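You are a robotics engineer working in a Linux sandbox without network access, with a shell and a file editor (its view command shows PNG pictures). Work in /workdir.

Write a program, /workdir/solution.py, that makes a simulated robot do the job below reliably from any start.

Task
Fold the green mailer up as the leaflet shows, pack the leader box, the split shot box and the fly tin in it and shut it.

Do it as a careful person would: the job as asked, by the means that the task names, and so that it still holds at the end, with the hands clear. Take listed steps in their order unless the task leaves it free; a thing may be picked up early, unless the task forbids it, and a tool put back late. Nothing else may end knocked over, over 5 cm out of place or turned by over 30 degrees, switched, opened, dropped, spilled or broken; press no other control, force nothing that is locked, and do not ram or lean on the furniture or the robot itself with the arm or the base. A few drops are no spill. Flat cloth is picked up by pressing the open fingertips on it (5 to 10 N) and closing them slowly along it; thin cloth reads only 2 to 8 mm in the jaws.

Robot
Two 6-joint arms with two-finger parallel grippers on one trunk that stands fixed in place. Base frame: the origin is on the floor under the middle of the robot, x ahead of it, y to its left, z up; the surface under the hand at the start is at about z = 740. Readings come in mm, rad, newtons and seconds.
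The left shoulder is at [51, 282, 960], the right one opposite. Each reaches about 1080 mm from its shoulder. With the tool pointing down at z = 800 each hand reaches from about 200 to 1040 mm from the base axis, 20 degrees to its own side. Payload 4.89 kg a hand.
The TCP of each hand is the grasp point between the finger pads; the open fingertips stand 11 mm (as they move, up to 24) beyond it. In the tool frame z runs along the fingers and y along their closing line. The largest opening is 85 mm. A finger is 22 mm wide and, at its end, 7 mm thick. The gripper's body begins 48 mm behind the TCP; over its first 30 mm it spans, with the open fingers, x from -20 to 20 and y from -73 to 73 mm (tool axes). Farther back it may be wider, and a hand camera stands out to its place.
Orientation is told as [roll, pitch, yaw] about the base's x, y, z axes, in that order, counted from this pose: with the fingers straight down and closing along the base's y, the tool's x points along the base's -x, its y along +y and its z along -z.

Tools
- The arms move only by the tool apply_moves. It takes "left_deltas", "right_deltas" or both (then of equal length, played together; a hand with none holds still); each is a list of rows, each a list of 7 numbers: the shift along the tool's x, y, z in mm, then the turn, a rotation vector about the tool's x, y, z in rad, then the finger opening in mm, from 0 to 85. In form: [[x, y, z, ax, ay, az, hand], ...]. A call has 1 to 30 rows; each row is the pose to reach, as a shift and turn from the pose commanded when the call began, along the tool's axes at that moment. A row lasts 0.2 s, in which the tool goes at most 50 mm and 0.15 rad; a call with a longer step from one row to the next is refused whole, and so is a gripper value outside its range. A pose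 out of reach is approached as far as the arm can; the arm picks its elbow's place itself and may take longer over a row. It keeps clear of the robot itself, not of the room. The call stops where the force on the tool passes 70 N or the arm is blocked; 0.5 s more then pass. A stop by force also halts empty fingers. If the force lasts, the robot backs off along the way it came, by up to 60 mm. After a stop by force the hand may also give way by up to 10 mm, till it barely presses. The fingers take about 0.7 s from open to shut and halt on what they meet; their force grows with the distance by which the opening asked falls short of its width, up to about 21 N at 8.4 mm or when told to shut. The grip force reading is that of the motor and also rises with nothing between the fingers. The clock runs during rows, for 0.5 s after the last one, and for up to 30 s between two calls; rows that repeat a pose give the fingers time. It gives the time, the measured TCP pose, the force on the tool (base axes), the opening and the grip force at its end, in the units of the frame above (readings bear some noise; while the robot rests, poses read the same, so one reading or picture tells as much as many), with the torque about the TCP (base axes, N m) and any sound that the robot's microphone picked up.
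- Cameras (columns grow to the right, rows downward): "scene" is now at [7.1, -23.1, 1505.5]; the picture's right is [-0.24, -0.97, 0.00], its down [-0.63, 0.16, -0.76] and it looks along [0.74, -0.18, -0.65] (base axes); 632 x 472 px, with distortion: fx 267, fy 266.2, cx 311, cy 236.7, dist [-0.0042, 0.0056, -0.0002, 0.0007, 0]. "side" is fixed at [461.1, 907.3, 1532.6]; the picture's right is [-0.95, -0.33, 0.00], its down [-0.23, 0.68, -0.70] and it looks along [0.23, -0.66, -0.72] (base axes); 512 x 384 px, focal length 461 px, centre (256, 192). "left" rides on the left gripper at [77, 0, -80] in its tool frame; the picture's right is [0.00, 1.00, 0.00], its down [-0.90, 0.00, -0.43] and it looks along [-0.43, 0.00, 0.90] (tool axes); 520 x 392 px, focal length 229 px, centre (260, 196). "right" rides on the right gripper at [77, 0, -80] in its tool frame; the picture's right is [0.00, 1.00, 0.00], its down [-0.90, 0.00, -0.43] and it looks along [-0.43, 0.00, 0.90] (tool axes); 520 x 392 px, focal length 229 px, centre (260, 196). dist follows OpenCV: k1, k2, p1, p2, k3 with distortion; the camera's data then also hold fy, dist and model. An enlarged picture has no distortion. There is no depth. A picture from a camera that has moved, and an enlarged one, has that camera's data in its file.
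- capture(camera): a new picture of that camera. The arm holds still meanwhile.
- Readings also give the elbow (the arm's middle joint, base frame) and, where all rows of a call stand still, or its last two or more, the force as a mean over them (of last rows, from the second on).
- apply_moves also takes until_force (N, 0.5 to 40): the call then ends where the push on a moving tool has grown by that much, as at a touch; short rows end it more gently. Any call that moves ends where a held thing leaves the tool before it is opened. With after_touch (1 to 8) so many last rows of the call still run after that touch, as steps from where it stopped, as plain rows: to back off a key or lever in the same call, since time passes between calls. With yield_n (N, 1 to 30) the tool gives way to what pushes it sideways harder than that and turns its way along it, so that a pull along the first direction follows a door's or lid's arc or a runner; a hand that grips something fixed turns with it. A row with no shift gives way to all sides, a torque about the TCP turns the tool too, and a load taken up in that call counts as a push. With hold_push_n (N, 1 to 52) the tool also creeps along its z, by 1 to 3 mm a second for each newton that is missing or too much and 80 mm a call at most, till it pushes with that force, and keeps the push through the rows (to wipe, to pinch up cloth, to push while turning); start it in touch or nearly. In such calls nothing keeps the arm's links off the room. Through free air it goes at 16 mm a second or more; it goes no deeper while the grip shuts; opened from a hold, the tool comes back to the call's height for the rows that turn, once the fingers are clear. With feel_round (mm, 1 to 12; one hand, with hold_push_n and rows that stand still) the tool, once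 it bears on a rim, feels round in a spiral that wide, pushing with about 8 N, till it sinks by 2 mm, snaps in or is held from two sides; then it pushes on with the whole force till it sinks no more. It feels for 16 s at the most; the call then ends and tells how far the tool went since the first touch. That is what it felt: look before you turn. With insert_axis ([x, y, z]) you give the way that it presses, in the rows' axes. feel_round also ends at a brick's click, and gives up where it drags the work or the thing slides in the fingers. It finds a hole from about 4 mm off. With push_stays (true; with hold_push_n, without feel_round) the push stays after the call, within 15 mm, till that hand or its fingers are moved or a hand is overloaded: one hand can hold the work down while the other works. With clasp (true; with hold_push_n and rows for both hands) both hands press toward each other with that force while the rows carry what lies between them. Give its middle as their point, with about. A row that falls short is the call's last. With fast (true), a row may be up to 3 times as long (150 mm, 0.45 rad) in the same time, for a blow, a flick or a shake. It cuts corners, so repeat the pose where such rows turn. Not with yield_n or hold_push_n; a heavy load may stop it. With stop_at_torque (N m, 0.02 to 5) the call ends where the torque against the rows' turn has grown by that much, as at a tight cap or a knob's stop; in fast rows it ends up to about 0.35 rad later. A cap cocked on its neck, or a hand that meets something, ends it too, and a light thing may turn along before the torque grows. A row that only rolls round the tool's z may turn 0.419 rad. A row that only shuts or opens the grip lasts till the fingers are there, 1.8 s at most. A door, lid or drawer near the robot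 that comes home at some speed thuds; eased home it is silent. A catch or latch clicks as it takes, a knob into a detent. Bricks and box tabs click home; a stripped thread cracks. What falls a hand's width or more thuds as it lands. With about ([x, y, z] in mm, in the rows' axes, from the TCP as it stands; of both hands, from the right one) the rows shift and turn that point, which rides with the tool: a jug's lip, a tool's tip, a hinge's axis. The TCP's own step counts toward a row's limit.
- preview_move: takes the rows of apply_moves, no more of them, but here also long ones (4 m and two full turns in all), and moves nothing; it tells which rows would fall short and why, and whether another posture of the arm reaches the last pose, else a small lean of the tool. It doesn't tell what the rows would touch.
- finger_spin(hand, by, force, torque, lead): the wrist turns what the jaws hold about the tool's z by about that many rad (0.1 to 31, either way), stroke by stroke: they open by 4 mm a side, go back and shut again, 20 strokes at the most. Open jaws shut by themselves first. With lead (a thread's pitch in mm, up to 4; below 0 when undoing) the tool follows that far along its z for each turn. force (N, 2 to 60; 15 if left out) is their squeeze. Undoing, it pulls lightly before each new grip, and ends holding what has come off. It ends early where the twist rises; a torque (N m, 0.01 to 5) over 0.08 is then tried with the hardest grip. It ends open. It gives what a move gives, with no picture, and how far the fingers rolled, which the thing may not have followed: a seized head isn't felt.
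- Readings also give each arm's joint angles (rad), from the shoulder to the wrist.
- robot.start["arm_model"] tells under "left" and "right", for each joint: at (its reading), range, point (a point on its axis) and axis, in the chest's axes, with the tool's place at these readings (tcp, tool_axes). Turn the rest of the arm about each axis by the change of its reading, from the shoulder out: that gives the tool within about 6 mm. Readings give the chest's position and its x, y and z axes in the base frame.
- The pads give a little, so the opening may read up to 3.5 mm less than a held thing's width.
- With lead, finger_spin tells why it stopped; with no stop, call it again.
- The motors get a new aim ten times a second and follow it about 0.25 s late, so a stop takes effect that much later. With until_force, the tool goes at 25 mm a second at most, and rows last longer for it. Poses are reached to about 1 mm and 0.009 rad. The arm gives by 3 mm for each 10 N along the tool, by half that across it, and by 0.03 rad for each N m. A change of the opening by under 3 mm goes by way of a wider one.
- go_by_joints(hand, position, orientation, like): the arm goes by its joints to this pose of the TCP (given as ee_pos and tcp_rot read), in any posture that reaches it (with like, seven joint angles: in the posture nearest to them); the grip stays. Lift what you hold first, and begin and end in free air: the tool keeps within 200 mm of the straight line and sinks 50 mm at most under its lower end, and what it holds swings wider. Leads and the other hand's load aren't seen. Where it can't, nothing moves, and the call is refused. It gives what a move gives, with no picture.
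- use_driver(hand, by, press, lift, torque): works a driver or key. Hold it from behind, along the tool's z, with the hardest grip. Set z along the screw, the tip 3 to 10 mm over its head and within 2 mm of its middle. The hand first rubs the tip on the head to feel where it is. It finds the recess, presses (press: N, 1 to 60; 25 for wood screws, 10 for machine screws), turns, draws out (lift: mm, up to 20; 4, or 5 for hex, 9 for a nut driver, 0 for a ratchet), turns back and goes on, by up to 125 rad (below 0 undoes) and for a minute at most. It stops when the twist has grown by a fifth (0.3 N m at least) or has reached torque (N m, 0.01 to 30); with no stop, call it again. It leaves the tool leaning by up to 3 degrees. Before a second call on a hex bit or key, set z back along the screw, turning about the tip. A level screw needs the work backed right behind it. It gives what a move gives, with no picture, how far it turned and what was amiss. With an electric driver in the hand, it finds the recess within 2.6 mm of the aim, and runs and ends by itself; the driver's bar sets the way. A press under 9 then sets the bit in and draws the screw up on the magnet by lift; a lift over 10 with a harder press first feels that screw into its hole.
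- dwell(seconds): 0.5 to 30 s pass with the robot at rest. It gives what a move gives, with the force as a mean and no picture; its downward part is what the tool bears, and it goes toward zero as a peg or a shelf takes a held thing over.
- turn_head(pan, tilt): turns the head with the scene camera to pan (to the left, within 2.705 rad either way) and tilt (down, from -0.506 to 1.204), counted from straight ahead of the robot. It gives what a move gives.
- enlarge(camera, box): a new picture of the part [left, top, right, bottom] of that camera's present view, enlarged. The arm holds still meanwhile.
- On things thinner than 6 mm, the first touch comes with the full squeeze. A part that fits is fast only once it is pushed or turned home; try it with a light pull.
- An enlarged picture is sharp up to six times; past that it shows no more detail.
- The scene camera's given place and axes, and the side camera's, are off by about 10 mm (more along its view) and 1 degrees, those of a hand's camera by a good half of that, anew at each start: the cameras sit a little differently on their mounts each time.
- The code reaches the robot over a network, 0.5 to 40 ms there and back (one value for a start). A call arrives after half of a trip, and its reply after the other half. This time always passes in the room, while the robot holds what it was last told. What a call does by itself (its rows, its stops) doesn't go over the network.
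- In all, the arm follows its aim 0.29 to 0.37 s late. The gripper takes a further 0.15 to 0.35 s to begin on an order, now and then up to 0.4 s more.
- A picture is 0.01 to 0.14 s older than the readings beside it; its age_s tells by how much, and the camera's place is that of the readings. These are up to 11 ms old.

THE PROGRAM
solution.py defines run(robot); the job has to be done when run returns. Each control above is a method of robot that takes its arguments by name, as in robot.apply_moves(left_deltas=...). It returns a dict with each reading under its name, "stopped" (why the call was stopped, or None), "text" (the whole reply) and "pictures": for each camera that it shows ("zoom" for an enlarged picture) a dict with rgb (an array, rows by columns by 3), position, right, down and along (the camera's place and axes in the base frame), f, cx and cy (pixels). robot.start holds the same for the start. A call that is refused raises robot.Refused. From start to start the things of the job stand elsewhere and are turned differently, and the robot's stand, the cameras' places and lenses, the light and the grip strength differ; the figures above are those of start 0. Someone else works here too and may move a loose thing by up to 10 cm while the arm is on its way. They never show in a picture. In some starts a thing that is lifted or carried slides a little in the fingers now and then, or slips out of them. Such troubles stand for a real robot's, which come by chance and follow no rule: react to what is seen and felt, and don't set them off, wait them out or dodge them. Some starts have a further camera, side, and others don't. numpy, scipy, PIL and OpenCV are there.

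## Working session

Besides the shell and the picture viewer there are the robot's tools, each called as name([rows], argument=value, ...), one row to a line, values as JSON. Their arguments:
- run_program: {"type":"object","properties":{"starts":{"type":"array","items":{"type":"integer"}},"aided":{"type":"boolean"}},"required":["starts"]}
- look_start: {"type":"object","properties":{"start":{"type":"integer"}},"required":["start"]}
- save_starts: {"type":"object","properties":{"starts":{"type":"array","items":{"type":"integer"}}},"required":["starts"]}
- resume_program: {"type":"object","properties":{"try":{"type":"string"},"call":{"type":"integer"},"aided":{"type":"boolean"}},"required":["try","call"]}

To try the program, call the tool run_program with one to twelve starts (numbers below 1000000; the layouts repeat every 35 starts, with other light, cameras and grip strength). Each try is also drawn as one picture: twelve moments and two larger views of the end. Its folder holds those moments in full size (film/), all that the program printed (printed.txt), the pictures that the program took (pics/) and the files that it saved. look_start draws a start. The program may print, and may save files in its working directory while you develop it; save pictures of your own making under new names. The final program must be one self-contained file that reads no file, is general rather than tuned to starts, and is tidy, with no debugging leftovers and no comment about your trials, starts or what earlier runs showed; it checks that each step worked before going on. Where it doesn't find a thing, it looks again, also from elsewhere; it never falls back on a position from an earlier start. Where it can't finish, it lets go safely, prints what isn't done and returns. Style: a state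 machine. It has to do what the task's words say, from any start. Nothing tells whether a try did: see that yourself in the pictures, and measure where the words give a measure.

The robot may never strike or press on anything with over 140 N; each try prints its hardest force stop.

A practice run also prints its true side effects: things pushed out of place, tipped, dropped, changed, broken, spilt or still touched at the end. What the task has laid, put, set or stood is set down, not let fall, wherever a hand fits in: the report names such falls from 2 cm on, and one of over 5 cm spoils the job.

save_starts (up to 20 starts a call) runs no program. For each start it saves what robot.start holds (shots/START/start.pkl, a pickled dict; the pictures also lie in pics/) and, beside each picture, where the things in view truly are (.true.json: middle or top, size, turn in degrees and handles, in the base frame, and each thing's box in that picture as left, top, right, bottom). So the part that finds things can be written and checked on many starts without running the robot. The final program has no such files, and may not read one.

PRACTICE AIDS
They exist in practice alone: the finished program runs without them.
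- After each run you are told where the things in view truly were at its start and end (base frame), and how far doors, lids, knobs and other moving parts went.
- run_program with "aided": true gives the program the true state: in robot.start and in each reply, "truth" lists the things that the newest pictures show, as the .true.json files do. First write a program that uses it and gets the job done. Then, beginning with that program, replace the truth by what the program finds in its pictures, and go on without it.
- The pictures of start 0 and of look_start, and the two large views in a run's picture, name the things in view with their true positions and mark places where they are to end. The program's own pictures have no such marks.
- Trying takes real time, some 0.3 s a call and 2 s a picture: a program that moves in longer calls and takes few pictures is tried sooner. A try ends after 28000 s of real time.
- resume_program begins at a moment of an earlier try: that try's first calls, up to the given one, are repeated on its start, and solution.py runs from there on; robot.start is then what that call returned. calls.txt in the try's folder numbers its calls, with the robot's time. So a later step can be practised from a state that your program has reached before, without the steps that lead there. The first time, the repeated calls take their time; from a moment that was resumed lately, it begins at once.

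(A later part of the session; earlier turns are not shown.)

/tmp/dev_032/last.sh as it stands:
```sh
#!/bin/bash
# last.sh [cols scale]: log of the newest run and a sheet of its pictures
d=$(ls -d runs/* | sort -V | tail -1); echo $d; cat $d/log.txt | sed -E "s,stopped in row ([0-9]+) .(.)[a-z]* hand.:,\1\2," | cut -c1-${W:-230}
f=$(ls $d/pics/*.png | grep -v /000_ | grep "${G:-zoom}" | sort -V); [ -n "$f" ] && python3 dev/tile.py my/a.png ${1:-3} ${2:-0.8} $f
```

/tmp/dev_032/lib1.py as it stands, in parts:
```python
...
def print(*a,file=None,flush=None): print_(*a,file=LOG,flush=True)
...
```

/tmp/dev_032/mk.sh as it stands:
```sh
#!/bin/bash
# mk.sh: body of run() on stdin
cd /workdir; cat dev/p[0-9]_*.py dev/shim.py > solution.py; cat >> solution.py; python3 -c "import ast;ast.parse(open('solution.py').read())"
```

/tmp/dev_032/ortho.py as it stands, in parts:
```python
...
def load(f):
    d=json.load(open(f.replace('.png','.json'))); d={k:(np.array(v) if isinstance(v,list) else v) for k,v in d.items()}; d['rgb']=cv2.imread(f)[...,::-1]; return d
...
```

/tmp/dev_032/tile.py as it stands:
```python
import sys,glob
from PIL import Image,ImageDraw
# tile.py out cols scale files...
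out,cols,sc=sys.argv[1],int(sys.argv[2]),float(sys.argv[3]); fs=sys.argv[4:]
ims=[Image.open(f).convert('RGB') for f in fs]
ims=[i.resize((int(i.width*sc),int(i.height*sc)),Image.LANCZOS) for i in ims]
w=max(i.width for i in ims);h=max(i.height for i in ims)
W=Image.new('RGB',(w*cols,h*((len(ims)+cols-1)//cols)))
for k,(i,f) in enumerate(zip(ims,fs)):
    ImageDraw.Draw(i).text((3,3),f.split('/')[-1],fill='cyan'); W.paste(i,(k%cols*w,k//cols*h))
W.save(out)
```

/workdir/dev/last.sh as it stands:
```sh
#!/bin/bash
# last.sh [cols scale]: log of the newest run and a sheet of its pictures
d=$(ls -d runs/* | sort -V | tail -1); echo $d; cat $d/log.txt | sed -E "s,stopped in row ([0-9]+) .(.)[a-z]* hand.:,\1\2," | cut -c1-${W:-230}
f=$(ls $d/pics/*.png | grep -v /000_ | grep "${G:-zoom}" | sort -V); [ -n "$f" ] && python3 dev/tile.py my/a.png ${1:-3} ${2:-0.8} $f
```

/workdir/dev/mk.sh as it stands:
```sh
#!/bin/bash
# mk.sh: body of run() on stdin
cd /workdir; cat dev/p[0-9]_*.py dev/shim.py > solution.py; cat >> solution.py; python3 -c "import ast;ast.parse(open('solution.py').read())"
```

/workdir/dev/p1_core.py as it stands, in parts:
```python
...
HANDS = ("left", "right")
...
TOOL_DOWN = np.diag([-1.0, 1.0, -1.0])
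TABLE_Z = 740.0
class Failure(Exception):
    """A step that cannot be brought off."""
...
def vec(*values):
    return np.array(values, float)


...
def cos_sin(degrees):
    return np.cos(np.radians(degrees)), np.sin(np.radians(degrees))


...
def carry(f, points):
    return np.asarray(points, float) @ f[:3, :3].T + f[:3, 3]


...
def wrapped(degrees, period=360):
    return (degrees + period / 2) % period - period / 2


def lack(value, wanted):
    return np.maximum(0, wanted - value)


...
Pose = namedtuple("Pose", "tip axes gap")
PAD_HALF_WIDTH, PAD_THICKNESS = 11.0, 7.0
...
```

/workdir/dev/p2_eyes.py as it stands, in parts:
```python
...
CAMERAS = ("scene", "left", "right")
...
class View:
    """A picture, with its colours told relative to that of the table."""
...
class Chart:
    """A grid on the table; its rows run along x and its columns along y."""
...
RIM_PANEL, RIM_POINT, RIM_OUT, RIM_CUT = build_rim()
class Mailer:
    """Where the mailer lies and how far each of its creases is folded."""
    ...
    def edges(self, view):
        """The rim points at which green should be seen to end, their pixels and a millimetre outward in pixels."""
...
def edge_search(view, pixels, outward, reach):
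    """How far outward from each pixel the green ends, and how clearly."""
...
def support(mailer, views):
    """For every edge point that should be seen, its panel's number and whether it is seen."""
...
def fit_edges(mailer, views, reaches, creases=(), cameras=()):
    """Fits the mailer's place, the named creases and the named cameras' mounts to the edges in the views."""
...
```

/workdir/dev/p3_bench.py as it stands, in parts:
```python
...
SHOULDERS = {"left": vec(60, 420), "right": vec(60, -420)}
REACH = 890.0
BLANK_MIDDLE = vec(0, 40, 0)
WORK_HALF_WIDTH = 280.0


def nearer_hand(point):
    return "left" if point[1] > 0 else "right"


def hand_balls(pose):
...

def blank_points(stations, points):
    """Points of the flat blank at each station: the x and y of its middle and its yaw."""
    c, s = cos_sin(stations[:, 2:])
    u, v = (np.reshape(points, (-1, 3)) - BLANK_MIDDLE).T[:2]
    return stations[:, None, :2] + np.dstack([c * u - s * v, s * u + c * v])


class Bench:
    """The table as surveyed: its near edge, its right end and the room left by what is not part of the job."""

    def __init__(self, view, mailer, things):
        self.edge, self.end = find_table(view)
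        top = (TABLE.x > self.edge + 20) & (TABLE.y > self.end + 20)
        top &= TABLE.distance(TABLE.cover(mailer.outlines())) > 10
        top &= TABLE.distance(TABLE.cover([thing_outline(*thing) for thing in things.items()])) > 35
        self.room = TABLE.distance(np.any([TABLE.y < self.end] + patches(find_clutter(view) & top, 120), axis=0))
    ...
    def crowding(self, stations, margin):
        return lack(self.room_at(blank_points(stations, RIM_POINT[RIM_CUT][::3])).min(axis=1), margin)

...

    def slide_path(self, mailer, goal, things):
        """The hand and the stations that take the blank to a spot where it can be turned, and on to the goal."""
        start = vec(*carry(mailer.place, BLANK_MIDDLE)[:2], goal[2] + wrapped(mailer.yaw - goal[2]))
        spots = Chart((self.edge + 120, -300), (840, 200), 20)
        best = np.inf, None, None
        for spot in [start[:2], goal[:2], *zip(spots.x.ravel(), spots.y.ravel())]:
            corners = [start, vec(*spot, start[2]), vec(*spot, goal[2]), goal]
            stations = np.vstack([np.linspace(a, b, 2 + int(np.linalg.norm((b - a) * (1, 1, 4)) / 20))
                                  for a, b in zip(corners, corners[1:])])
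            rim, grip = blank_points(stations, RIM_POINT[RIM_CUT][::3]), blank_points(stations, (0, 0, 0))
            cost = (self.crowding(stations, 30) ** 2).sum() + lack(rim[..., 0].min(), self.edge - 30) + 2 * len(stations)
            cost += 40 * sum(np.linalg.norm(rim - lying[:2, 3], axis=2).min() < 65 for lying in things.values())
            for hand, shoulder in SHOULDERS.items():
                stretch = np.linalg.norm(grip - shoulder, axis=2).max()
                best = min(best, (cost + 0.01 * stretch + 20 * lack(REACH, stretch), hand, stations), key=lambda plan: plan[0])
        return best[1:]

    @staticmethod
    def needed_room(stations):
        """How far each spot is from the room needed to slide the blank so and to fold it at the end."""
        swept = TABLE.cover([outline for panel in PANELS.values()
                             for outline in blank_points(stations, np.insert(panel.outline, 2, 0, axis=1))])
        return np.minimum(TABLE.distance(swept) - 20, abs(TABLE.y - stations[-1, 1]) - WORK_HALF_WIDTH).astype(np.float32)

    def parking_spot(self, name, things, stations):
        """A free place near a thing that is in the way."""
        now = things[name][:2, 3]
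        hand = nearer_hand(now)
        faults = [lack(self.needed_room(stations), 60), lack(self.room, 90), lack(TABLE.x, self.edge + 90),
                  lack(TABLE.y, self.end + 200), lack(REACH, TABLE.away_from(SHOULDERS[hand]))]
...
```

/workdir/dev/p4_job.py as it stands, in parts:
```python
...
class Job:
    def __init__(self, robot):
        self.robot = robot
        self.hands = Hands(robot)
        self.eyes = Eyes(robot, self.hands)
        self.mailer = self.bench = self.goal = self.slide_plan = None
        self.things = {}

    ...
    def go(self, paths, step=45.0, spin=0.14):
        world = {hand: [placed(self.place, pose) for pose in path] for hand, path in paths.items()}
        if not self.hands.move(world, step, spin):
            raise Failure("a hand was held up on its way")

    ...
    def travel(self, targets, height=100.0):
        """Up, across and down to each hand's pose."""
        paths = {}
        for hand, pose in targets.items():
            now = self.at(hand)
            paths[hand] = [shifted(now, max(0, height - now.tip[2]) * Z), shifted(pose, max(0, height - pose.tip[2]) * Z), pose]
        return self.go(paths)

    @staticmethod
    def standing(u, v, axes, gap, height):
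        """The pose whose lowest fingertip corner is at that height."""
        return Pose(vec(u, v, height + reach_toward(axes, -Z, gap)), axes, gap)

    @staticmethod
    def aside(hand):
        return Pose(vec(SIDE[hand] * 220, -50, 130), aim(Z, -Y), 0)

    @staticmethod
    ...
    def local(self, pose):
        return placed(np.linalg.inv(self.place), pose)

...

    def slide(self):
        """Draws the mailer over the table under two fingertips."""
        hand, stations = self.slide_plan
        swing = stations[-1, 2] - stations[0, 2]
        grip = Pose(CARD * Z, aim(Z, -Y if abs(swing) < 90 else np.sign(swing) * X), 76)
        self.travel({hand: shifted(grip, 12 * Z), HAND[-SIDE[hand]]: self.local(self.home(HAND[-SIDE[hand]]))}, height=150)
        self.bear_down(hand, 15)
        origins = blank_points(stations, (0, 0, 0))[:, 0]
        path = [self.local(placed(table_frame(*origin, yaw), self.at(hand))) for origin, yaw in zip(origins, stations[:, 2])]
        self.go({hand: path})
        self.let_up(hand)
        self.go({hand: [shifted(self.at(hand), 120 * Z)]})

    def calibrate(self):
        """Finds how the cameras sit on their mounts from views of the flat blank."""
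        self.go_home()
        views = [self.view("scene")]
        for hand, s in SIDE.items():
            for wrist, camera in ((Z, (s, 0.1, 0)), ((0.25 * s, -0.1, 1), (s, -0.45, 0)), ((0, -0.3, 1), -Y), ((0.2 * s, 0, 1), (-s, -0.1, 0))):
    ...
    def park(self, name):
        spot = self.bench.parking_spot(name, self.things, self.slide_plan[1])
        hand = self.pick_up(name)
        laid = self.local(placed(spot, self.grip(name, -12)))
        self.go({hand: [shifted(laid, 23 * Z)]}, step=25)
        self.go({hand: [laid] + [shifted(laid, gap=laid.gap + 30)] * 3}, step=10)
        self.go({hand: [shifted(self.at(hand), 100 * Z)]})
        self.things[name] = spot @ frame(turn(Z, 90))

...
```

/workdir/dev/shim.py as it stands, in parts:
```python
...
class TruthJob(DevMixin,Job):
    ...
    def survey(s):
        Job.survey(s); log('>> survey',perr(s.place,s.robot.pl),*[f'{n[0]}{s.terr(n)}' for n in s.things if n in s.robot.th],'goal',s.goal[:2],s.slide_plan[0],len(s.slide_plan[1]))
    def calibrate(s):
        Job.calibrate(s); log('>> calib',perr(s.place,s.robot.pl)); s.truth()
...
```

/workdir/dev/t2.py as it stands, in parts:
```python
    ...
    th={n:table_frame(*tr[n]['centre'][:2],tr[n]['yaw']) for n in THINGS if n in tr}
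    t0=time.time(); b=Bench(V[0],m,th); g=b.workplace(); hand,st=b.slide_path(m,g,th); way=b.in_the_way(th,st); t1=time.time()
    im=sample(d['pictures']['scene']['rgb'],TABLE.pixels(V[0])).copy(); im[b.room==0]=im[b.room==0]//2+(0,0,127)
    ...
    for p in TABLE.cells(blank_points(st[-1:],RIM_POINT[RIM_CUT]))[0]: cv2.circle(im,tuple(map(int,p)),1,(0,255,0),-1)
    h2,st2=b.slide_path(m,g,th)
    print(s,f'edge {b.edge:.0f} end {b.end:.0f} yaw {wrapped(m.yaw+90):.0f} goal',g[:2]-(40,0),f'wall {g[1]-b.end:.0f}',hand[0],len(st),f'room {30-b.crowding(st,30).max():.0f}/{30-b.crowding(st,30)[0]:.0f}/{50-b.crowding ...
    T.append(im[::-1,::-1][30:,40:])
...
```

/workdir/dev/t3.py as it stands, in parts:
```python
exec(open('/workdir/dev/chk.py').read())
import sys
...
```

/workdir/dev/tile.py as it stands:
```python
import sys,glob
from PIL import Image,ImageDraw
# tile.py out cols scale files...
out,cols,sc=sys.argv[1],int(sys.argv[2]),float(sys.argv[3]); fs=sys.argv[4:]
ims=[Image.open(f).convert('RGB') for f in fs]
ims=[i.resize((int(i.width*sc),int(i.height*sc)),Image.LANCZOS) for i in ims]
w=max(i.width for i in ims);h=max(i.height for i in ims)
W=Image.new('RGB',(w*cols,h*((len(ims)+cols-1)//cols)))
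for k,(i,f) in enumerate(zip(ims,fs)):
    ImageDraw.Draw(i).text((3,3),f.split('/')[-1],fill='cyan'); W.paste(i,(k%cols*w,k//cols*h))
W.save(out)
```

```bash
cd /workdir; python3 - <<'E'
p='dev/p3_bench.py'; s=open(p).read()
s=s.replace('''WORK_HALF_WIDTH = 280.0
''','''WORK_HALF_WIDTH = 280.0

# Inner corners of the blank's outline, each with the outward directions of its two edges; opposite ones cage it.
Nook = namedtuple("Nook", "corner normals")
CAGES = [(Nook(vec(-s * 141, -52.7), np.array([(-s, 0), (0, -1)])), Nook(vec(s * u, v), np.array([(s, 0), (s * du, dv)])))[::order]
         for s in (-1, 1) for order in (-1, 1) for u, v, du, dv in ((141, 52.7, 0, 1), (87.1, 207.5, 0.34, 0.94))]
''')
s=s.replace('''class Bench:''','''def nook_tips(stations, nook, play):
    """Where shut upright fingertips stand in a nook at each station."""
    c, s = cos_sin(stations[:, 2:])
    u, v = nook.normals.T
    normals = np.dstack([c * u - s * v, s * u + c * v])
    offsets = np.linalg.solve(normals, abs(normals) @ [[PAD_HALF_WIDTH], [PAD_THICKNESS]] + play)
    return blank_points(stations, (*nook.corner, 0))[:, 0] + offsets[..., 0]


class Bench:''')
a=s.index("    def slide_path"); b=s.index("    @staticmethod\n    def needed_room")
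s=s[:a]+'''    def slide_path(self, mailer, goal, things):
        """The stations that take the blank to a spot where it can be turned, and on to the goal."""
        def by_way_of(spot):
            corners = [start, vec(*spot, start[2]), vec(*spot, goal[2]), goal]
            return np.vstack([np.linspace(a, b, int(np.ceil(travel_of(b - a) / 20)), endpoint=False)
                              for a, b in zip(corners, corners[1:])] + [goal])

        def cost(stations):
            rim = blank_points(stations, RIM_POINT[RIM_CUT][::3])
            met = sum(np.linalg.norm(rim - lying[:2, 3], axis=2).min() < 65 for lying in things.values())
            return (self.crowding(stations, 30) ** 2).sum() + 3 * lack(rim[..., 0].min(), self.edge - 25) + 2 * len(stations) + 30 * met

        start = vec(*carry(mailer.place, BLANK_MIDDLE)[:2], goal[2] + wrapped(mailer.yaw - goal[2]))
        spots = Chart((self.edge + 150, -220), (810, 120), 20)
        return min(map(by_way_of, [start[:2], goal[:2], *zip(spots.x.ravel(), spots.y.ravel())]), key=cost)

    def stroke(self, stations):
        """The cage in which the hands can follow the stations farthest, and these stations."""
        def extent(cage):
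            left, right = tips = [nook_tips(stations, nook, 10) for nook in cage]
            fine = left[:, 1] > right[:, 1] + 50
            for hand, tip in zip(HANDS, tips):
                fine &= (np.linalg.norm(tip - SHOULDERS[hand], axis=1) < REACH + 15) & (tip[:, 0] > self.edge + 5)
            return np.cumprod(fine).sum(), (left - right)[:, 1].min()

        cage = max(CAGES, key=extent)
        return cage, stations[:extent(cage)[0]]

'''+s[b:]
s=s.replace('''def blank_points(''','''def travel_of(change):
    """About how far the blank's rim goes between two stations."""
    return np.linalg.norm(change * (1, 1, 4))


def blank_points(''')
open(p,'w').write(s)
p='dev/p4_job.py'; s=open(p).read()
a=s.index("    def slide(self)"); b=s.index("    def calibrate")
s=s[:a]+'''    def slide(self):
        """Slides the blank over the table between the fingertips of both hands."""
        def caging(part, play, height):
            return {hand: [self.local(Pose(vec(*tip, TABLE_Z + height), TOOL_DOWN, 0)) for tip in nook_tips(part, nook, play)]
                    for hand, nook in zip(HANDS, cage)}

        cage, stations = self.bench.stroke(self.route)
        if len(stations) < 2:
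            raise Failure("the blank lies out of reach")
        self.go(caging(stations[:1], 14, 100))
        self.go(caging(stations[:1], 14, 12))
        self.go(caging(stations[:1], 14, -1.5), step=6)
        self.go(caging(stations[:1], 1.5, -1.5), step=6)
        self.go(caging(stations, 1.5, -1.5), step=21)
        self.go(caging(stations[-1:], 8, 4), step=6)
        self.go(caging(stations[-1:], 8, 100))

'''+s[b:]
s=s.replace("self.slide_plan[1]","self.route").replace("self.slide_plan","self.route")
open(p,'w').write(s)
for p in ('dev/shim.py','dev/run_a.txt'):
    s=open(p).read().replace("s.slide_plan[0],","").replace(".slide_plan[1]",".route"); open(p,'w').write(s)
p='dev/t2.py'; s=open(p).read()
s=s.replace("hand,st=b.","st=b.").replace("h2,st2=b.slide_path(m,g,th)","""st2=r=b.slide_path(m,g,th); K=[]
    while len(r)>1 and len(K)<5:
        c,p=b.stroke(r); K.append(len(p))
        if len(p)<2: break
        r=b.slide_path(Mailer(*blank_points(p[-1:],(0,0,0))[0,0].round(6),p[-1,2],{}),g,th) if len(p)<len(r) else []""").replace("hand[0],len(st)","len(st),K")
open(p,'w').write(s)
E
python3 dev/t2.py | cut -d' ' -f1,6-
```

```text
0 yaw -8 goal [628.   5.] wall 581 7 [6] room 30/30/50 over -40 ['f', 's'] [] 0.1s
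1 yaw 8 goal [682.   0.] wall 620 7 [7] room 30/30/50 over 4 ['f', 's'] [] 0.0s
2 yaw 170 goal [631.   0.] wall 624 45 [23, 23] room 30/30/50 over 13 ['f', 's'] [] 0.1s
3 yaw -130 goal [632.   0.] wall 668 34 [16, 19] room 26/30/50 over 13 ['f', 's'] [] 0.1s
4 yaw -70 goal [628.  10.] wall 582 22 [22] room 30/30/48 over 33 ['l', 's'] [] 0.1s
5 yaw -34 goal [634.   0.] wall 608 15 [15] room 30/30/50 over 4 ['f'] [] 0.1s
6 yaw -60 goal [632.   0.] wall 728 25 [25] room 10/10/36 over 9 ['f', 's'] [] 0.1s
7 yaw -124 goal [ 648. -120.] wall 548 39 [19, 1] room 14/14/32 over 34 ['l', 'f', 's'] [] 0.1s
8 yaw 20 goal [682.  20.] wall 584 8 [8] room 30/30/50 over 21 ['s'] [] 0.0s
9 yaw -2 goal [628.  15.] wall 583 8 [8] room 30/30/50 over -46 ['l', 'f'] [] 0.1s
10 yaw 47 goal [551.   0.] wall 672 23 [23] room 30/30/38 over 14 ['f'] [] 0.1s
11 yaw -30 goal [617. -45.] wall 619 10 [10] room 30/30/36 over -1 [] [] 0.1s
12 yaw 146 goal [630.   0.] wall 624 40 [21, 21] room 30/30/50 over 22 ['s'] [] 0.1s
13 yaw -55 goal [632. -95.] wall 625 18 [18] room 20/20/35 over 24 ['f'] [] 0.1s
14 yaw -1 goal [614. -10.] wall 606 6 [6] room 30/30/34 over 18 ['l'] [] 0.1s
15 yaw -12 goal [682.   0.] wall 620 8 [8] room 30/30/44 over 36 ['l'] [] 0.0s
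16 yaw -6 goal [631.   0.] wall 620 9 [9] room 30/30/50 over -1 ['f'] [] 0.1s
17 yaw -50 goal [634.   0.] wall 608 19 [19] room 30/30/50 over 18 ['l', 's'] [] 0.1s
18 yaw -73 goal [678.   0.] wall 612 18 [18] room 30/30/50 over 68 ['f'] [] 0.1s
19 yaw 32 goal [678.   0.] wall 620 14 [14] room 30/30/50 over 23 ['f', 's'] [] 0.0s
20 yaw -14 goal [630.   0.] wall 660 7 [7] room 30/30/50 over 4 ['f', 's'] [] 0.0s
21 yaw 25 goal [638.   0.] wall 712 21 [21] room 20/20/44 over 4 ['l', 'f', 's'] [] 0.1s
22 yaw 148 goal [678.  20.] wall 584 35 [14, 1] room 30/30/50 over 20 [] [] 0.1s
23 yaw 71 goal [628.   0.] wall 588 20 [20] room 30/30/50 over 65 ['l'] [] 0.1s
24 yaw 8 goal [573.  15.] wall 583 5 [5] room 30/30/36 over 1 ['l'] [] 0.1s
25 yaw -61 goal [630.  15.] wall 583 19 [19] room 30/30/50 over 4 ['l', 'f', 's'] [] 0.1s
26 yaw 20 goal [632.  20.] wall 584 12 [10] room 27/27/37 over 11 ['l', 's'] [] 0.1s
27 yaw -29 goal [628.  10.] wall 582 9 [9] room 30/30/50 over 10 ['l', 's'] [] 0.1s
28 yaw -80 goal [634.  10.] wall 582 25 [25] room 30/30/50 over 13 [] [] 0.1s
29 yaw 101 goal [628. -30.] wall 694 30 [30] room 30/30/35 over 33 ['f', 's'] [] 0.1s
30 yaw 123 goal [ 602. -120.] wall 488 38 [12, 4, 28] room 12/12/33 over 93 ['l', 's'] [] 0.1s
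31 yaw -30 goal [632.  20.] wall 580 11 [11] room 30/30/42 over -11 ['l'] [] 0.1s
32 yaw 25 goal [606. -25.] wall 591 11 [11] room 30/30/35 over 21 ['f', 's'] [] 0.1s
33 yaw 127 goal [678.   0.] wall 664 34 [11, 1] room 26/26/50 over 13 ['f', 's'] [] 0.1s
34 yaw 24 goal [678.  10.] wall 582 10 [10] room 30/30/50 over 41 ['l'] [] 0.0s
```

```bash
cd /workdir && sed -i 's/spots = Chart((self.edge + 150, -220), (810, 120), 20)/spots = Chart((self.edge + 150, -220), (765, 120), 20)/; s/right\[:, 1\] + 50/right[:, 1] + 30/; s/(tip\[:, 0\] > self.edge + 5)/(tip[:, 0] > self.edge)/' dev/p3_bench.py; python3 dev/t2.py | awk '{printf "%s",$1; s=$0; sub(/.*wall [0-9]+/,"",s); sub(/room.*over/,"",s); sub(/ \[[^0-9]*\] [0-9.]*s/,"",s); printf "%s; ", s}'; (cat dev/run_a.txt; echo NST=0) | dev/mk.sh
```

```text
0 7 [6]  -40; 1 7 [7]  4; 2 45 [23, 23]  13; 3 34 [16, 19]  13; 4 22 [22]  33; 5 15 [15]  4; 6 25 [25]  9; 7 39 [17, 1]  53; 8 8 [8]  21; 9 8 [8]  -46; 10 23 [23]  14; 11 10 [10]  -1; 12 40 [21, 21]  22; 13 18 [18]  24; 14 6 [6]  18; 15 8 [8]  36; 16 9 [9]  -1; 17 19 [19]  18; 18 18 [18]  68; 19 14 [14]  23; 20 7 [7]  4; 21 21 [21]  4; 22 35 [14, 1]  20; 23 20 [20]  65; 24 5 [5]  1; 25 19 [19]  4; 26 12 [10]  11; 27 9 [9]  10; 28 25 [25]  13; 29 30 [30]  33; 30 38 [13, 18, 10]  93; 31 11 [11]  -11; 32 11 [11]  21; 33 31 [14, 19]  53; 34 10 [10]  41; 
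```

run_program(starts=[33], aided=true)

```text
start 33: the program ran to its end; ended at 30 s after 23 calls; force stops 1, the hardest at 70 N; side effects: order box right dust is still touched; picture: runs/037_start33/film.png
truly, at the start (base frame, mm): green mailer middle [812.0, -54.0, 741.0], turned 37.0 degrees; leader box middle [739.0, -436.0, 748.0], turned 46.0 degrees; green mailer inside top [809.0, -51.0, 743.0], turned 37.0 degrees; split shot box middle [752.0, -327.0, 748.0], turned 67.0 degrees; fly tin middle [663.0, 251.0, 749.0], turned -17.0 degrees; green mailer left inner wall middle [654.0, -175.0, 741.0], turned to -0.0 degrees (shut 90.0, open 0.0); green mailer tuck flap middle [664.0, 138.0, 741.0], turned to -0.0 degrees (shut 90.0, open 0.0); green mailer left wall top middle [681.0, -155.0, 741.0], turned to -0.0 degrees (shut 90.0, open 0.0); green mailer left front ear middle [768.0, -191.0, 741.0], turned to -0.0 degrees (shut 90.0, open 0.0); green mailer left outer wall middle [709.0, -133.0, 741.0], turned to -0.0 degrees (shut 90.0, open 0.0); green mailer lid middle [712.0, 76.0, 741.0], turned to -0.0 degrees (shut 90.0, open 0.0); green mailer right lid wing middle [799.0, 143.0, 741.0], turned to 0.0 degrees (shut 90.0, open 0.0); green mailer left lid wing middle [624.0, 9.0, 741.0], turned to 0.0 degrees (shut 90.0, open 0.0); green mailer back wall middle [761.0, 12.0, 741.0], turned to -0.0 degrees (shut 90.0, open 0.0); green mailer left back ear middle [669.0, -61.0, 741.0], turned to 0.0 degrees (shut 90.0, open 0.0); green mailer right back ear middle [855.0, 82.0, 741.0], turned to 0.0 degrees (shut 90.0, open 0.0)
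truly, at the end (base frame, mm): green mailer middle [773.0, -55.0, 742.0], turned 23.0 degrees; leader box middle [739.0, -436.0, 748.0], turned 46.0 degrees; green mailer inside top [772.0, -51.0, 743.0], turned 23.0 degrees; split shot box middle [752.0, -327.0, 748.0], turned 67.0 degrees; fly tin middle [673.0, 341.0, 749.0], turned -30.0 degrees; green mailer left front ear middle [697.0, -176.0, 742.0], turned to 0.0 degrees (shut 90.0, open 0.0); green mailer right lid wing middle [810.0, 140.0, 742.0], turned to 0.2 degrees (shut 90.0, open 0.0); green mailer left wall top middle [622.0, -119.0, 742.0], turned to -0.0 degrees (shut 90.0, open 0.0); green mailer left outer wall middle [654.0, -106.0, 742.0], turned to 0.1 degrees (shut 90.0, open 0.0); green mailer left inner wall middle [591.0, -133.0, 742.0], turned to 0.1 degrees (shut 90.0, open 0.0); green mailer tuck flap middle [679.0, 168.0, 742.0], turned to 0.0 degrees (shut 90.0, open 0.0); green mailer lid middle [709.0, 97.0, 742.0], turned to -0.0 degrees (shut 90.0, open 0.0); green mailer right back ear middle [850.0, 66.0, 742.0], turned to 0.0 degrees (shut 90.0, open 0.0); green mailer left back ear middle [633.0, -26.0, 742.0], turned to 0.0 degrees (shut 90.0, open 0.0); green mailer front wall middle [806.0, -131.0, 742.0], turned to 0.1 degrees (shut 90.0, open 0.0); green mailer back wall middle [741.0, 22.0, 742.0], turned to -0.0 degrees (shut 90.0, open 0.0)
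truly, parts that move: green mailer left inner wall turns from 90 (shut) to 0 (open) degrees: -0 at the start, -0 to 0.1 on the way, 0.1 at the end; green mailer tuck flap turns from 90 (shut) to 0 (open) degrees: -0 at the start, -0 to -0 on the way, 0 at the end; green mailer left wall top turns from 90 (shut) to 0 (open) degrees: -0 at the start, -0 to -0 on the way, -0 at the end; green mailer left front ear turns from 90 (shut) to 0 (open) degrees: -0 at the start, -0 to -0 on the way, 0 at the end; green mailer left outer wall turns from 90 (shut) to 0 (open) degrees: -0 at the start, -0 to 0.1 on the way, 0.1 at the end; green mailer lid turns from 90 (shut) to 0 (open) degrees: -0 at the start, -0 to -0 on the way, -0 at the end; green mailer right lid wing turns from 90 (shut) to 0 (open) degrees: 0 at the start, 0 to 0.2 on the way, 0.2 at the end; green mailer left lid wing turns from 90 (shut) to 0 (open) degrees: 0 at the start, 0 to 0 on the way, 0 at the end
```

```bash
cd /workdir && W=200 dev/last.sh 6 0.35 | head -100
```

```text
runs/037_start33
 1 turn_head | M=(812,-54,37,0) fly=(663,251,749,-17,0) lea=(739,-436,748,46,0) spl=(752,-327,748,67,0)
== survey real 4
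 3 t3 L(-27,512,410.5)g85 R(-436,-30,411.2)g85 | 
 5 t6 R(-88,105,268.2)g85 | 
>> survey [-5.8 -0.6 -0.1] l[-5.7  1.3  0.7] f[ 7.8  1.1 -0. ] s[-4.6  0.7  1.2] goal [718.   0.] 31
== park fly tin real 12
 7 t10 L(70,329,100.8)g77 | 
>> close fly tin 160 True [-0.   0.9 -0. ]
>> close fly tin 65 True [-5.4 -0.1 -0. ]
 10 t11 L(64,335,36.1)g77 | 
 11 t13 L(63,335,7.9)g52 | fly=(662,251,752,-17,0)
 12 t14 L(64,334,30.7)g52 | fly=(663,251,774,-17,0)
 13 t16 L(126,401,31.7)g52 | fly=(671,341,775,-30,0)
 14 t18 L(126,401,6.3)g71 | fly=(673,341,749,-30,0)
 15 t19 L(127,401,106.3)g71 | 
== survey real 28
 16 t21 L(-28,515,409.3)g85 R(-437,-28,410.7)g85 | 
>> survey [-5.9 -0.7  0.4] l[-6.5  0.3 -1. ] f[6.3 3.  0. ] s[-4.7  2.2  1.2] goal [718.   0.] 32
== slide real 33
 18 t25 L(110,222,102.0)g0 R(-176,-80,99.7)g0 | 
 19 t26 L(111,222,15.1)g0 R(-175,-80,11.8)g0 | 
 20 t27 L(110,222,0.3)g0 R(-175,-80,0.1)g0 fR(-3,1,6) | 
 21 t28 L(96,215,0.1)g0 fL(2,1,2) R(-161,-67,0.1)g0 fR(-1,-1,3) | 
 22 t30 L(103,209,0.2)g0 R(-156,-66,0.2)g0 | M=(773,-55,23,0) 8l the force on the tool passed its limit at 70 N (the readings are from after the stop)
>> FAIL a hand was held up on its way
```

```bash
cd /workdir && ls runs/037_start33/film runs/037_start33/pics | tr '\n' ' '; python3 - <<'E'
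import json,glob,collections
N=collections.defaultdict(dict)
for s in range(35):
    for f in glob.glob(f'/workdir/shots/{s}/pics/*.true.json'):
        for t in json.load(open(f))['things']:
            if 'green mailer' not in t['name']: N[t['name']][s]=t
for n,d in N.items(): print(n,len(d),{k:v for k,v in list(d.values())[0].items() if k not in('name','box')})
E
```

```text
runs/037_start33/film: 00_0s.png 01_1s.png 02_1s.png 03_6s.png 04_13s.png 05_13s.png 06_19s.png 07_19s.png 08_25s.png 09_30s.png 10_30s.png 11_30s.png  runs/037_start33/pics: 000_left.json 000_left.png 000_right.json 000_right.png 000_scene.json 000_scene.png 000_side.json 000_side.png 002_scene.json 002_scene.png 004_zoom.json 004_zoom.png 007_zoom.json 007_zoom.png 009_zoom.json 009_zoom.png 010_zoom.json 010_zoom.png 020_zoom.json 020_zoom.png 028_zoom.json 028_zoom.png leader box 35 {'centre': [667.0, -347.0, 748.0], 'size': [75.0, 52.0, 17.0], 'yaw': 115.0, 'tilt': 0, 'foot_top_z': [740.0, 757.0]}
split shot box 35 {'centre': [759.0, -198.0, 748.0], 'size': [60.0, 40.0, 17.0], 'yaw': 96.0, 'tilt': 0, 'foot_top_z': [740.0, 757.0]}
fly tin 35 {'centre': [543.0, 287.0, 749.0], 'size': [53.0, 53.0, 18.0], 'yaw': -57.0, 'tilt': 0, 'foot_top_z': [740.0, 758.0]}
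mailer leaflet 1 {'centre': [969.0, 310.0, 873.0], 'size': [420.0, 193.0, 265.0], 'yaw': -97.0, 'tilt': 0, 'foot_top_z': [740.0, 1005.0]}
```

View /workdir/runs/037_start33/film.png

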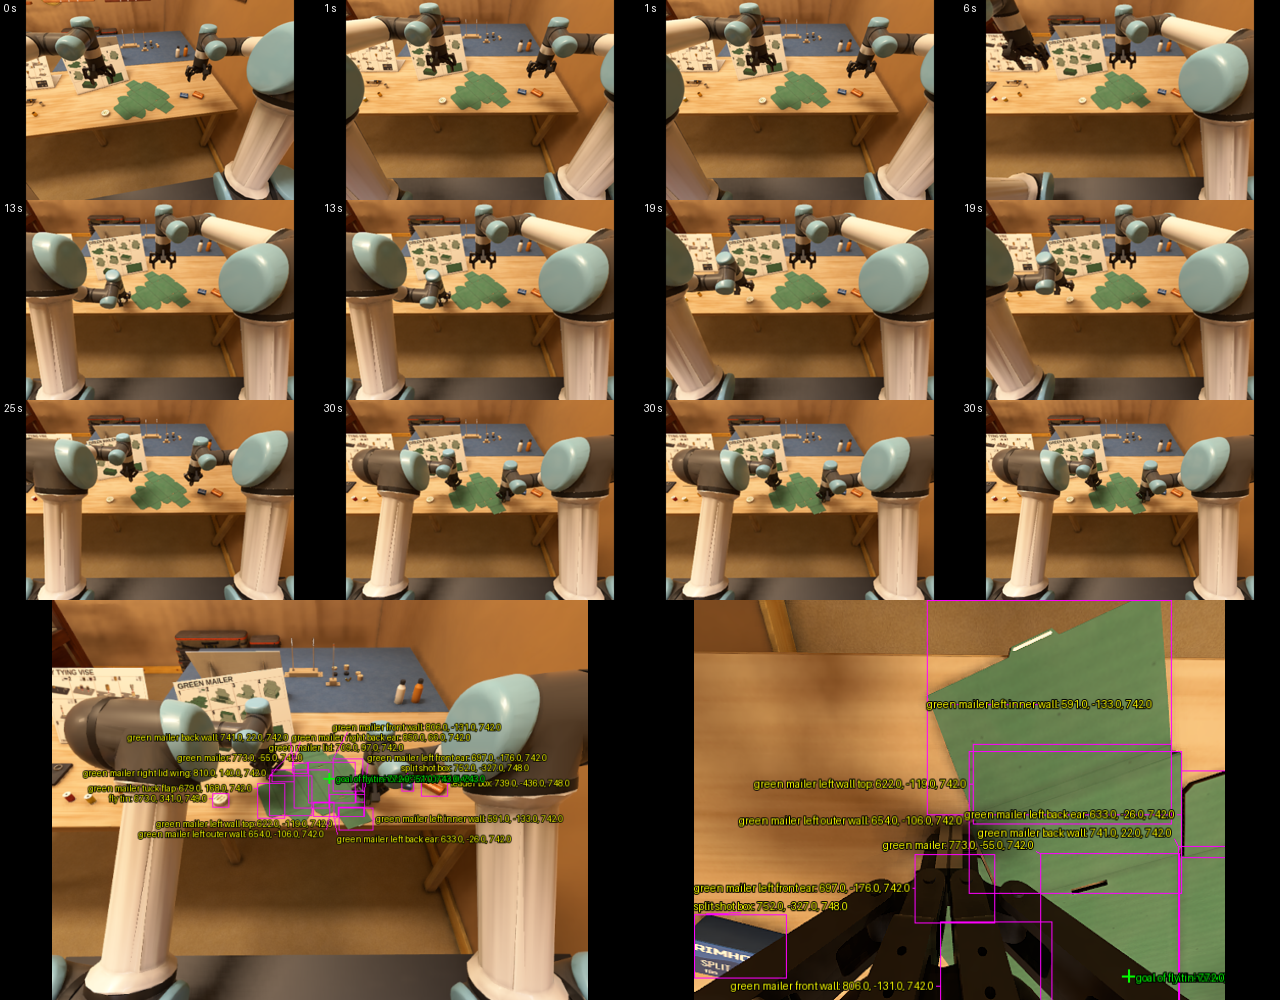

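```bash
cd /workdir; python3 - <<'E'
p='dev/p3_bench.py'; s=open(p).read()
a=s.index("    def stroke"); b=s.index("    @staticmethod\n    def needed_room")
s=s[:a]+'''    def leeway(self, cage, stations):
        """By how much, at each station, both fingertips of a cage are within reach, on the table and uncrossed."""
        left, right = tips = [nook_tips(stations, nook, 10) for nook in cage]
        return np.min([left[:, 1] - right[:, 1] - 30, left[:, 0] - self.edge + 15, right[:, 0] - self.edge + 15]
                      + [REACH + 20 - np.linalg.norm(tip - SHOULDERS[hand], axis=1) for hand, tip in zip(HANDS, tips)], axis=0)

    def stroke(self, stations):
        """The cage in which the hands can follow the stations farthest, and these stations."""
        def extent(cage):
            leeway = self.leeway(cage, stations)
            return np.cumprod(leeway > 0).sum(), leeway.min()

        cage = max(CAGES, key=extent)
        return cage, stations[:extent(cage)[0]]

'''+s[b:]
s=s.replace('''            return (self.crowding(stations, 30) ** 2).sum() + 3 * lack(rim[..., 0].min(), self.edge - 25) + 2 * len(stations) + 30 * met
''','''            strain = lack(np.max([self.leeway(cage, stations) for cage in CAGES], axis=0), 20)
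            overhang = lack(rim[..., 0].min(), self.edge - 25)
            return (self.crowding(stations, 30) ** 2 + strain ** 2 + 2).sum() + 3 * overhang + 30 * met
''')
open(p,'w').write(s)
p='dev/p4_job.py'; s=open(p).read()
s=s.replace('''        self.go(caging(stations[:1], 1.5, -1.5), step=6)
        self.go(caging(stations, 1.5, -1.5), step=21)
''','''        self.go(caging(stations, 1.5, 0), step=7)
''')
open(p,'w').write(s)
E
python3 dev/t2.py | awk '{printf "%s",$1; s=$0; sub(/.*wall [0-9]+/,"",s); sub(/room.*over/,"",s); sub(/ \[[^0-9]*\] [0-9.]*s/,"",s); printf "%s; ", s}'; (cat dev/run_a.txt; echo NST=0) | dev/mk.sh
```

```text
0 7 [6]  -40; 1 7 [7]  4; 2 45 [23, 23]  13; 3 34 [16, 19]  13; 4 22 [22]  33; 5 15 [15]  4; 6 25 [25]  9; 7 39 [21, 19]  53; 8 8 [8]  21; 9 8 [8]  -46; 10 23 [23]  14; 11 10 [10]  -1; 12 40 [22, 19]  22; 13 18 [18]  24; 14 6 [6]  18; 15 8 [8]  36; 16 9 [9]  -1; 17 19 [19]  18; 18 18 [18]  68; 19 14 [14]  23; 20 7 [7]  4; 21 21 [21]  4; 22 35 [19, 17]  53; 23 20 [20]  65; 24 5 [5]  1; 25 19 [19]  4; 26 12 [10]  11; 27 9 [9]  10; 28 25 [25]  13; 29 30 [30]  33; 30 38 [14, 27]  93; 31 11 [11]  -11; 32 11 [11]  21; 33 31 [14, 19]  53; 34 10 [10]  41; 
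```

run_program(starts=[33], aided=true)

```text
start 33: the program ran to its end; ended at 117 s after 68 calls; force stops 0; side effects: none; picture: runs/038_start33/film.png
truly, at the start (base frame, mm): green mailer middle [812.0, -54.0, 741.0], turned 37.0 degrees; leader box middle [739.0, -436.0, 748.0], turned 46.0 degrees; green mailer inside top [809.0, -51.0, 743.0], turned 37.0 degrees; split shot box middle [752.0, -327.0, 748.0], turned 67.0 degrees; fly tin middle [663.0, 251.0, 749.0], turned -17.0 degrees; green mailer left inner wall middle [654.0, -175.0, 741.0], turned to -0.0 degrees (shut 90.0, open 0.0); green mailer tuck flap middle [664.0, 138.0, 741.0], turned to -0.0 degrees (shut 90.0, open 0.0); green mailer left wall top middle [681.0, -155.0, 741.0], turned to -0.0 degrees (shut 90.0, open 0.0); green mailer left front ear middle [768.0, -191.0, 741.0], turned to -0.0 degrees (shut 90.0, open 0.0); green mailer left outer wall middle [709.0, -133.0, 741.0], turned to -0.0 degrees (shut 90.0, open 0.0); green mailer lid middle [712.0, 76.0, 741.0], turned to -0.0 degrees (shut 90.0, open 0.0); green mailer right lid wing middle [799.0, 143.0, 741.0], turned to 0.0 degrees (shut 90.0, open 0.0); green mailer left lid wing middle [624.0, 9.0, 741.0], turned to 0.0 degrees (shut 90.0, open 0.0); green mailer back wall middle [761.0, 12.0, 741.0], turned to -0.0 degrees (shut 90.0, open 0.0); green mailer left back ear middle [669.0, -61.0, 741.0], turned to 0.0 degrees (shut 90.0, open 0.0); green mailer right back ear middle [855.0, 82.0, 741.0], turned to 0.0 degrees (shut 90.0, open 0.0)
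truly, at the end (base frame, mm): green mailer middle [679.0, -2.0, 742.0], turned -90.0 degrees; leader box middle [739.0, -436.0, 748.0], turned 46.0 degrees; green mailer inside top [683.0, -2.0, 743.0], turned -90.0 degrees; split shot box middle [752.0, -327.0, 748.0], turned 67.0 degrees; fly tin middle [672.0, 341.0, 749.0], turned -30.0 degrees; green mailer left front ear middle [598.0, 116.0, 742.0], turned to 0.0 degrees (shut 90.0, open 0.0); green mailer right front ear middle [597.0, -119.0, 742.0], turned to -0.0 degrees (shut 90.0, open 0.0); green mailer left inner wall middle [679.0, 197.0, 742.0], turned to 0.0 degrees (shut 90.0, open 0.0); green mailer left wall top middle [679.0, 163.0, 742.0], turned to 0.5 degrees (shut 90.0, open 0.0); green mailer right inner wall middle [679.0, -200.0, 742.0], turned to -0.0 degrees (shut 90.0, open 0.0); green mailer right wall top middle [679.0, -166.0, 742.0], turned to -0.0 degrees (shut 90.0, open 0.0); green mailer left outer wall middle [679.0, 128.0, 742.0], turned to -0.0 degrees (shut 90.0, open 0.0); green mailer right outer wall middle [679.0, -132.0, 742.0], turned to 0.0 degrees (shut 90.0, open 0.0); green mailer left back ear middle [761.0, 116.0, 742.0], turned to 0.2 degrees (shut 90.0, open 0.0); green mailer right back ear middle [760.0, -119.0, 742.0], turned to 0.1 degrees (shut 90.0, open 0.0); green mailer front wall middle [596.0, -1.0, 742.0], turned to -0.0 degrees (shut 90.0, open 0.0)
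truly, parts that move: green mailer left inner wall turns from 90 (shut) to 0 (open) degrees: -0 at the start, -0 to -0 on the way, 0 at the end; green mailer tuck flap turns from 90 (shut) to 0 (open) degrees: -0 at the start, -0 to 0.1 on the way, 0.1 at the end; green mailer left wall top turns from 90 (shut) to 0 (open) degrees: -0 at the start, -0 to 0.5 on the way, 0.5 at the end; green mailer left front ear turns from 90 (shut) to 0 (open) degrees: -0 at the start, -0 to -0 on the way, 0 at the end; green mailer left outer wall turns from 90 (shut) to 0 (open) degrees: -0 at the start, -0.1 to -0 on the way, -0 at the end; green mailer lid turns from 90 (shut) to 0 (open) degrees: -0 at the start, -0 to -0 on the way, -0 at the end; green mailer right lid wing turns from 90 (shut) to 0 (open) degrees: 0 at the start, 0 to 0.1 on the way, 0.1 at the end; green mailer left lid wing turns from 90 (shut) to 0 (open) degrees: 0 at the start, 0 to 0 on the way, 0 at the end
```

```bash
cd /workdir && W=200 dev/last.sh 6 0.35 | tail -n +22 | head -70
```

```text
 19 t26 L(111,222,15.3)g0 R(-174,-80,11.9)g0 | 
 20 t27 L(111,222,0.1)g0 R(-174,-80,0.2)g0 fR(-3,1,6) | 
 21 t34 L(106,209,2.2)g0 fL(-1,2,4) R(-159,-55,2.6)g0 fR(0,-3,5) | M=(761,-58,2,0)
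 22 t36 L(113,207,2.1)g0 fL(-4,1,7) R(-160,-54,2.8)g0 fR(3,-2,5) | M=(750,-58,-12,0)
 23 t37 L(124,214,3.1)g0 R(-167,-57,2.8)g0 | M=(747,-59,-12,0)
 24 t39 L(124,211,99.5)g0 R(-167,-59,98.6)g0 | 
== survey real 57
 25 t42 L(-345,335,409.4)g85 R(-202,-329,410.7)g85 | 
>> survey [-3.  -3.6 -0.3] l[-5.9  0.3 -1. ] f[ 5.2  2.8 -0. ] s[-4.1  0.7  2.8] goal [718.   0.] 21
== slide real 61
 27 t46 L(-171,72,99.0)g0 R(165,-80,101.2)g0 | 
 28 t47 L(-170,74,11.5)g0 R(166,-81,12.1)g0 | 
 29 t48 L(-169,73,0.2)g0 fL(-1,0,3) R(165,-80,0.0)g0 fR(0,-0,4) | 
 30 t55 L(-141,117,-0.0)g0 R(131,-84,3.0)g0 fR(2,1,5) | M=(718,-59,-41,0)
 31 t62 L(-147,107,0.7)g0 R(107,-98,3.0)g0 fR(1,3,8) | M=(684,-23,-74,0)
 32 t63 L(-149,104,-0.0)g0 R(106,-99,2.8)g0 fR(2,1,8) | M=(681,-22,-75,0)
 33 t64 L(-156,115,4.3)g0 R(109,-104,3.6)g0 | M=(679,-24,-75,0)
 34 t65 L(-156,116,99.3)g0 R(109,-102,100.5)g0 | 
== survey real 117
 35 t68 L(-403,-99,411.2)g85 R(255,-275,411.8)g85 | 
>> survey [ 2.4 -4.  -0.1] l[-5.9  0.3 -1. ] f[ 6.9  3.8 -0. ] s[-4.1  0.8  2.8] goal [718.   0.] 5
== slide real 123
 37 t71 L(-161,78,100.2)g0 R(166,-84,100.0)g0 | 
 38 t72 L(-163,78,12.8)g0 R(170,-82,12.9)g0 | 
 39 t74 L(-162,77,0.0)g0 fL(-1,-0,5) R(168,-82,0.1)g0 fR(0,-1,6) | 
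 40 t77 L(-151,64,0.2)g0 R(149,-66,0.2)g0 fR(2,-0,3) | M=(679,-2,-90,0)
 41 t78 L(-158,70,4.1)g0 R(155,-73,3.4)g0 | 
 42 t80 L(-158,71,98.1)g0 R(156,-73,100.1)g0 | 
== survey real 148
 43 t82 L(-342,-199,409.1)g85 R(339,-199,410.9)g85 | 
>> survey [ 2.7 -3.  -0.2] l[-5.9  1.  -1. ] f[6.3 3.4 0. ] s[-3.6  1.8  0.2] goal [718.   0.] 3
== calibrate real 154
 45 t84 L(-342,-199,409.2)g85 R(339,-199,410.9)g85 | 
 47 t88 L(-61,44,208.4)g85 R(339,-198,410.9)g85 | 
 49 t90 L(-103,-11,185.0)g85 R(339,-198,410.9)g85 | 
 51 t93 L(4,-86,181.6)g85 R(339,-199,410.9)g85 | 
 53 t96 L(25,33,217.0)g85 R(339,-199,410.9)g85 | 
 55 t99 L(-342,-197,410.3)g85 R(338,-199,410.9)g85 | 
 56 t102 L(-341,-197,410.4)g85 R(68,45,206.4)g85 | 
 58 t105 L(-341,-197,410.5)g85 R(110,-7,183.6)g85 | 
 60 t108 L(-341,-197,410.5)g85 R(4,-84,179.7)g85 | 
 62 t111 L(-341,-198,410.5)g85 R(-19,29,215.7)g85 | 
 64 t114 L(-342,-197,410.5)g85 R(336,-200,410.5)g85 | 
>> calib [-1.8 -0.5 -0.1]
== observe real 201
 65 t117 L(-181,-71,240.1)g85 R(179,-70,240.9)g85 | 
>> after calibrate [678.9  -1.5 -90. ] 
```

```bash
cd /workdir && cat > dev/ld.py <<'E'
import pickle,glob,time,sys
exec(open('/workdir/dev/chk.py').read()); np.set_printoptions(precision=1,linewidth=200)
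SHORT={'front wall':'F','back wall':'B','lid':'lid','tuck flap':'T'}
def short(n): return SHORT.get(n,''.join(w[0] for w in n.split()))
def perr(m,pl):
    d=np.linalg.inv(pl)@m; return vec(d[0,3],d[1,3],np.degrees(np.arctan2(d[1,0],d[0,0])))
def recs(run): return [pickle.load(open(f,'rb')) for f in sorted(glob.glob(f'/workdir/runs/{run:03d}_*/v*.pkl'))]
def mkview(r,mounts=None):
    pic=dict(r['pic'],rgb=cv2.imdecode(r['pic']['png'],1)); v=View(r['camera'],pic,r['wood'],r['mounts'] if mounts is None else mounts); v.rgb=pic['rgb']; return v
def truem(r): p=r['pl']; return Mailer(p[0,3],p[1,3],np.degrees(np.arctan2(p[1,0],p[0,0])),r['ang'])
def draw(v,m=None,text=''):
    im=v.rgb.copy()
    if m is not None:
        w,_,px,out=m.edges(v)
        if len(w):
            for p,c in zip(px,edge_search(v,px,out,1.5)[1]): cv2.circle(im,tuple(np.int32(p*16).tolist()),24,(255,255,255) if c>.3 else (255,0,255),-1,cv2.LINE_AA,4)
    cv2.putText(im,text,(3,16),0,0.55,(0,255,255),1); return im
def sheet(ims,cols,w=420,h=315,out='/workdir/my/a.png'):
    S=np.zeros((h*-(-len(ims)//cols),w*cols,3),np.uint8)
    for k,i in enumerate(ims):
        s=min(w/i.shape[1],h/i.shape[0]); i=cv2.resize(i,None,fx=s,fy=s,interpolation=cv2.INTER_AREA)[:h,:w]; S[k//cols*h:,k%cols*w:][:i.shape[0],:i.shape[1]]=i
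    cv2.imwrite(out,S[...,::-1])
E
python3 - <<'E'
exec(open('/workdir/dev/ld.py').read())
R=recs(38); C=[r for r in R if r['tag']=='calibrate']; M=dict(C[0]['mounts']); V=[mkview(r,M) for r in C]; m=Mailer(*C[0]['belief'])
for k in range(3):
    m=fit_edges(m,V,(20,12,8,5,3,3,2) if k==0 else (2,2),cameras=CAMERAS); print(perr(m.place,C[0]['pl']),*[(M[c][:3,3],np.degrees(cv2.Rodrigues(M[c][:3,:3])[0].ravel()).round(2).tolist()) for c in CAMERAS])
for v in V: print(v.camera,v.size,perr(fit_edges(m,[v],(3,2,2)).place,C[0]['pl']),support(m,[v])[1].mean().round(2))
print([r['wood'].round(2).tolist() for r in C[::4]])
sheet([draw(v,m) for v in V]+[draw(mkview(r)) for r in (R[0],R[2],R[3])],4,330,250)
E
```

```text
[-1.8 -0.5 -0.1] (array([-2.3,  2. ,  8.8]), [0.66, -0.03, 0.37]) (array([-2. ,  5.1,  4.3]), [-0.62, 0.37, -0.54]) (array([ 4.6,  1.6, -8.5]), [-0.41, 0.07, -0.66])
[-1.7 -0.5  0. ] (array([-2.8,  3.2,  9.5]), [0.73, -0.01, 0.29]) (array([-2.4,  5.2,  4.3]), [-0.62, 0.44, -0.62]) (array([ 4.4,  1.7, -8.6]), [-0.4, 0.11, -0.74])
[-1.7 -0.5  0. ] (array([-3. ,  3.5,  9.7]), [0.75, 0.01, 0.27]) (array([-2.5,  5.2,  4.3]), [-0.61, 0.46, -0.64]) (array([ 4.4,  1.7, -8.6]), [-0.41, 0.11, -0.77])
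scene [632. 472.] [-1.7 -0.5  0. ] 0.89
left [520. 392.] [-1.5 -0.6  0.1] 0.93
left [520. 392.] [-1.9 -0.3  0. ] 0.94
left [520. 392.] [-1.9 -0.8 -0. ] 0.9
left [520. 392.] [-2.5 -0.4  0.1] 0.9
right [520. 392.] [-1.8 -0.4 -0. ] 0.75
right [520. 392.] [-1.  -0.5  0.1] 0.8
right [520. 392.] [-1.9 -0.7  0. ] 0.65
right [520. 392.] [-1.  -0.1 -0.1] 0.62
[[0.20000000298023224, -0.46000000834465027], [0.23999999463558197, -0.5099999904632568], [0.019999999552965164, -0.47999998927116394]]
```

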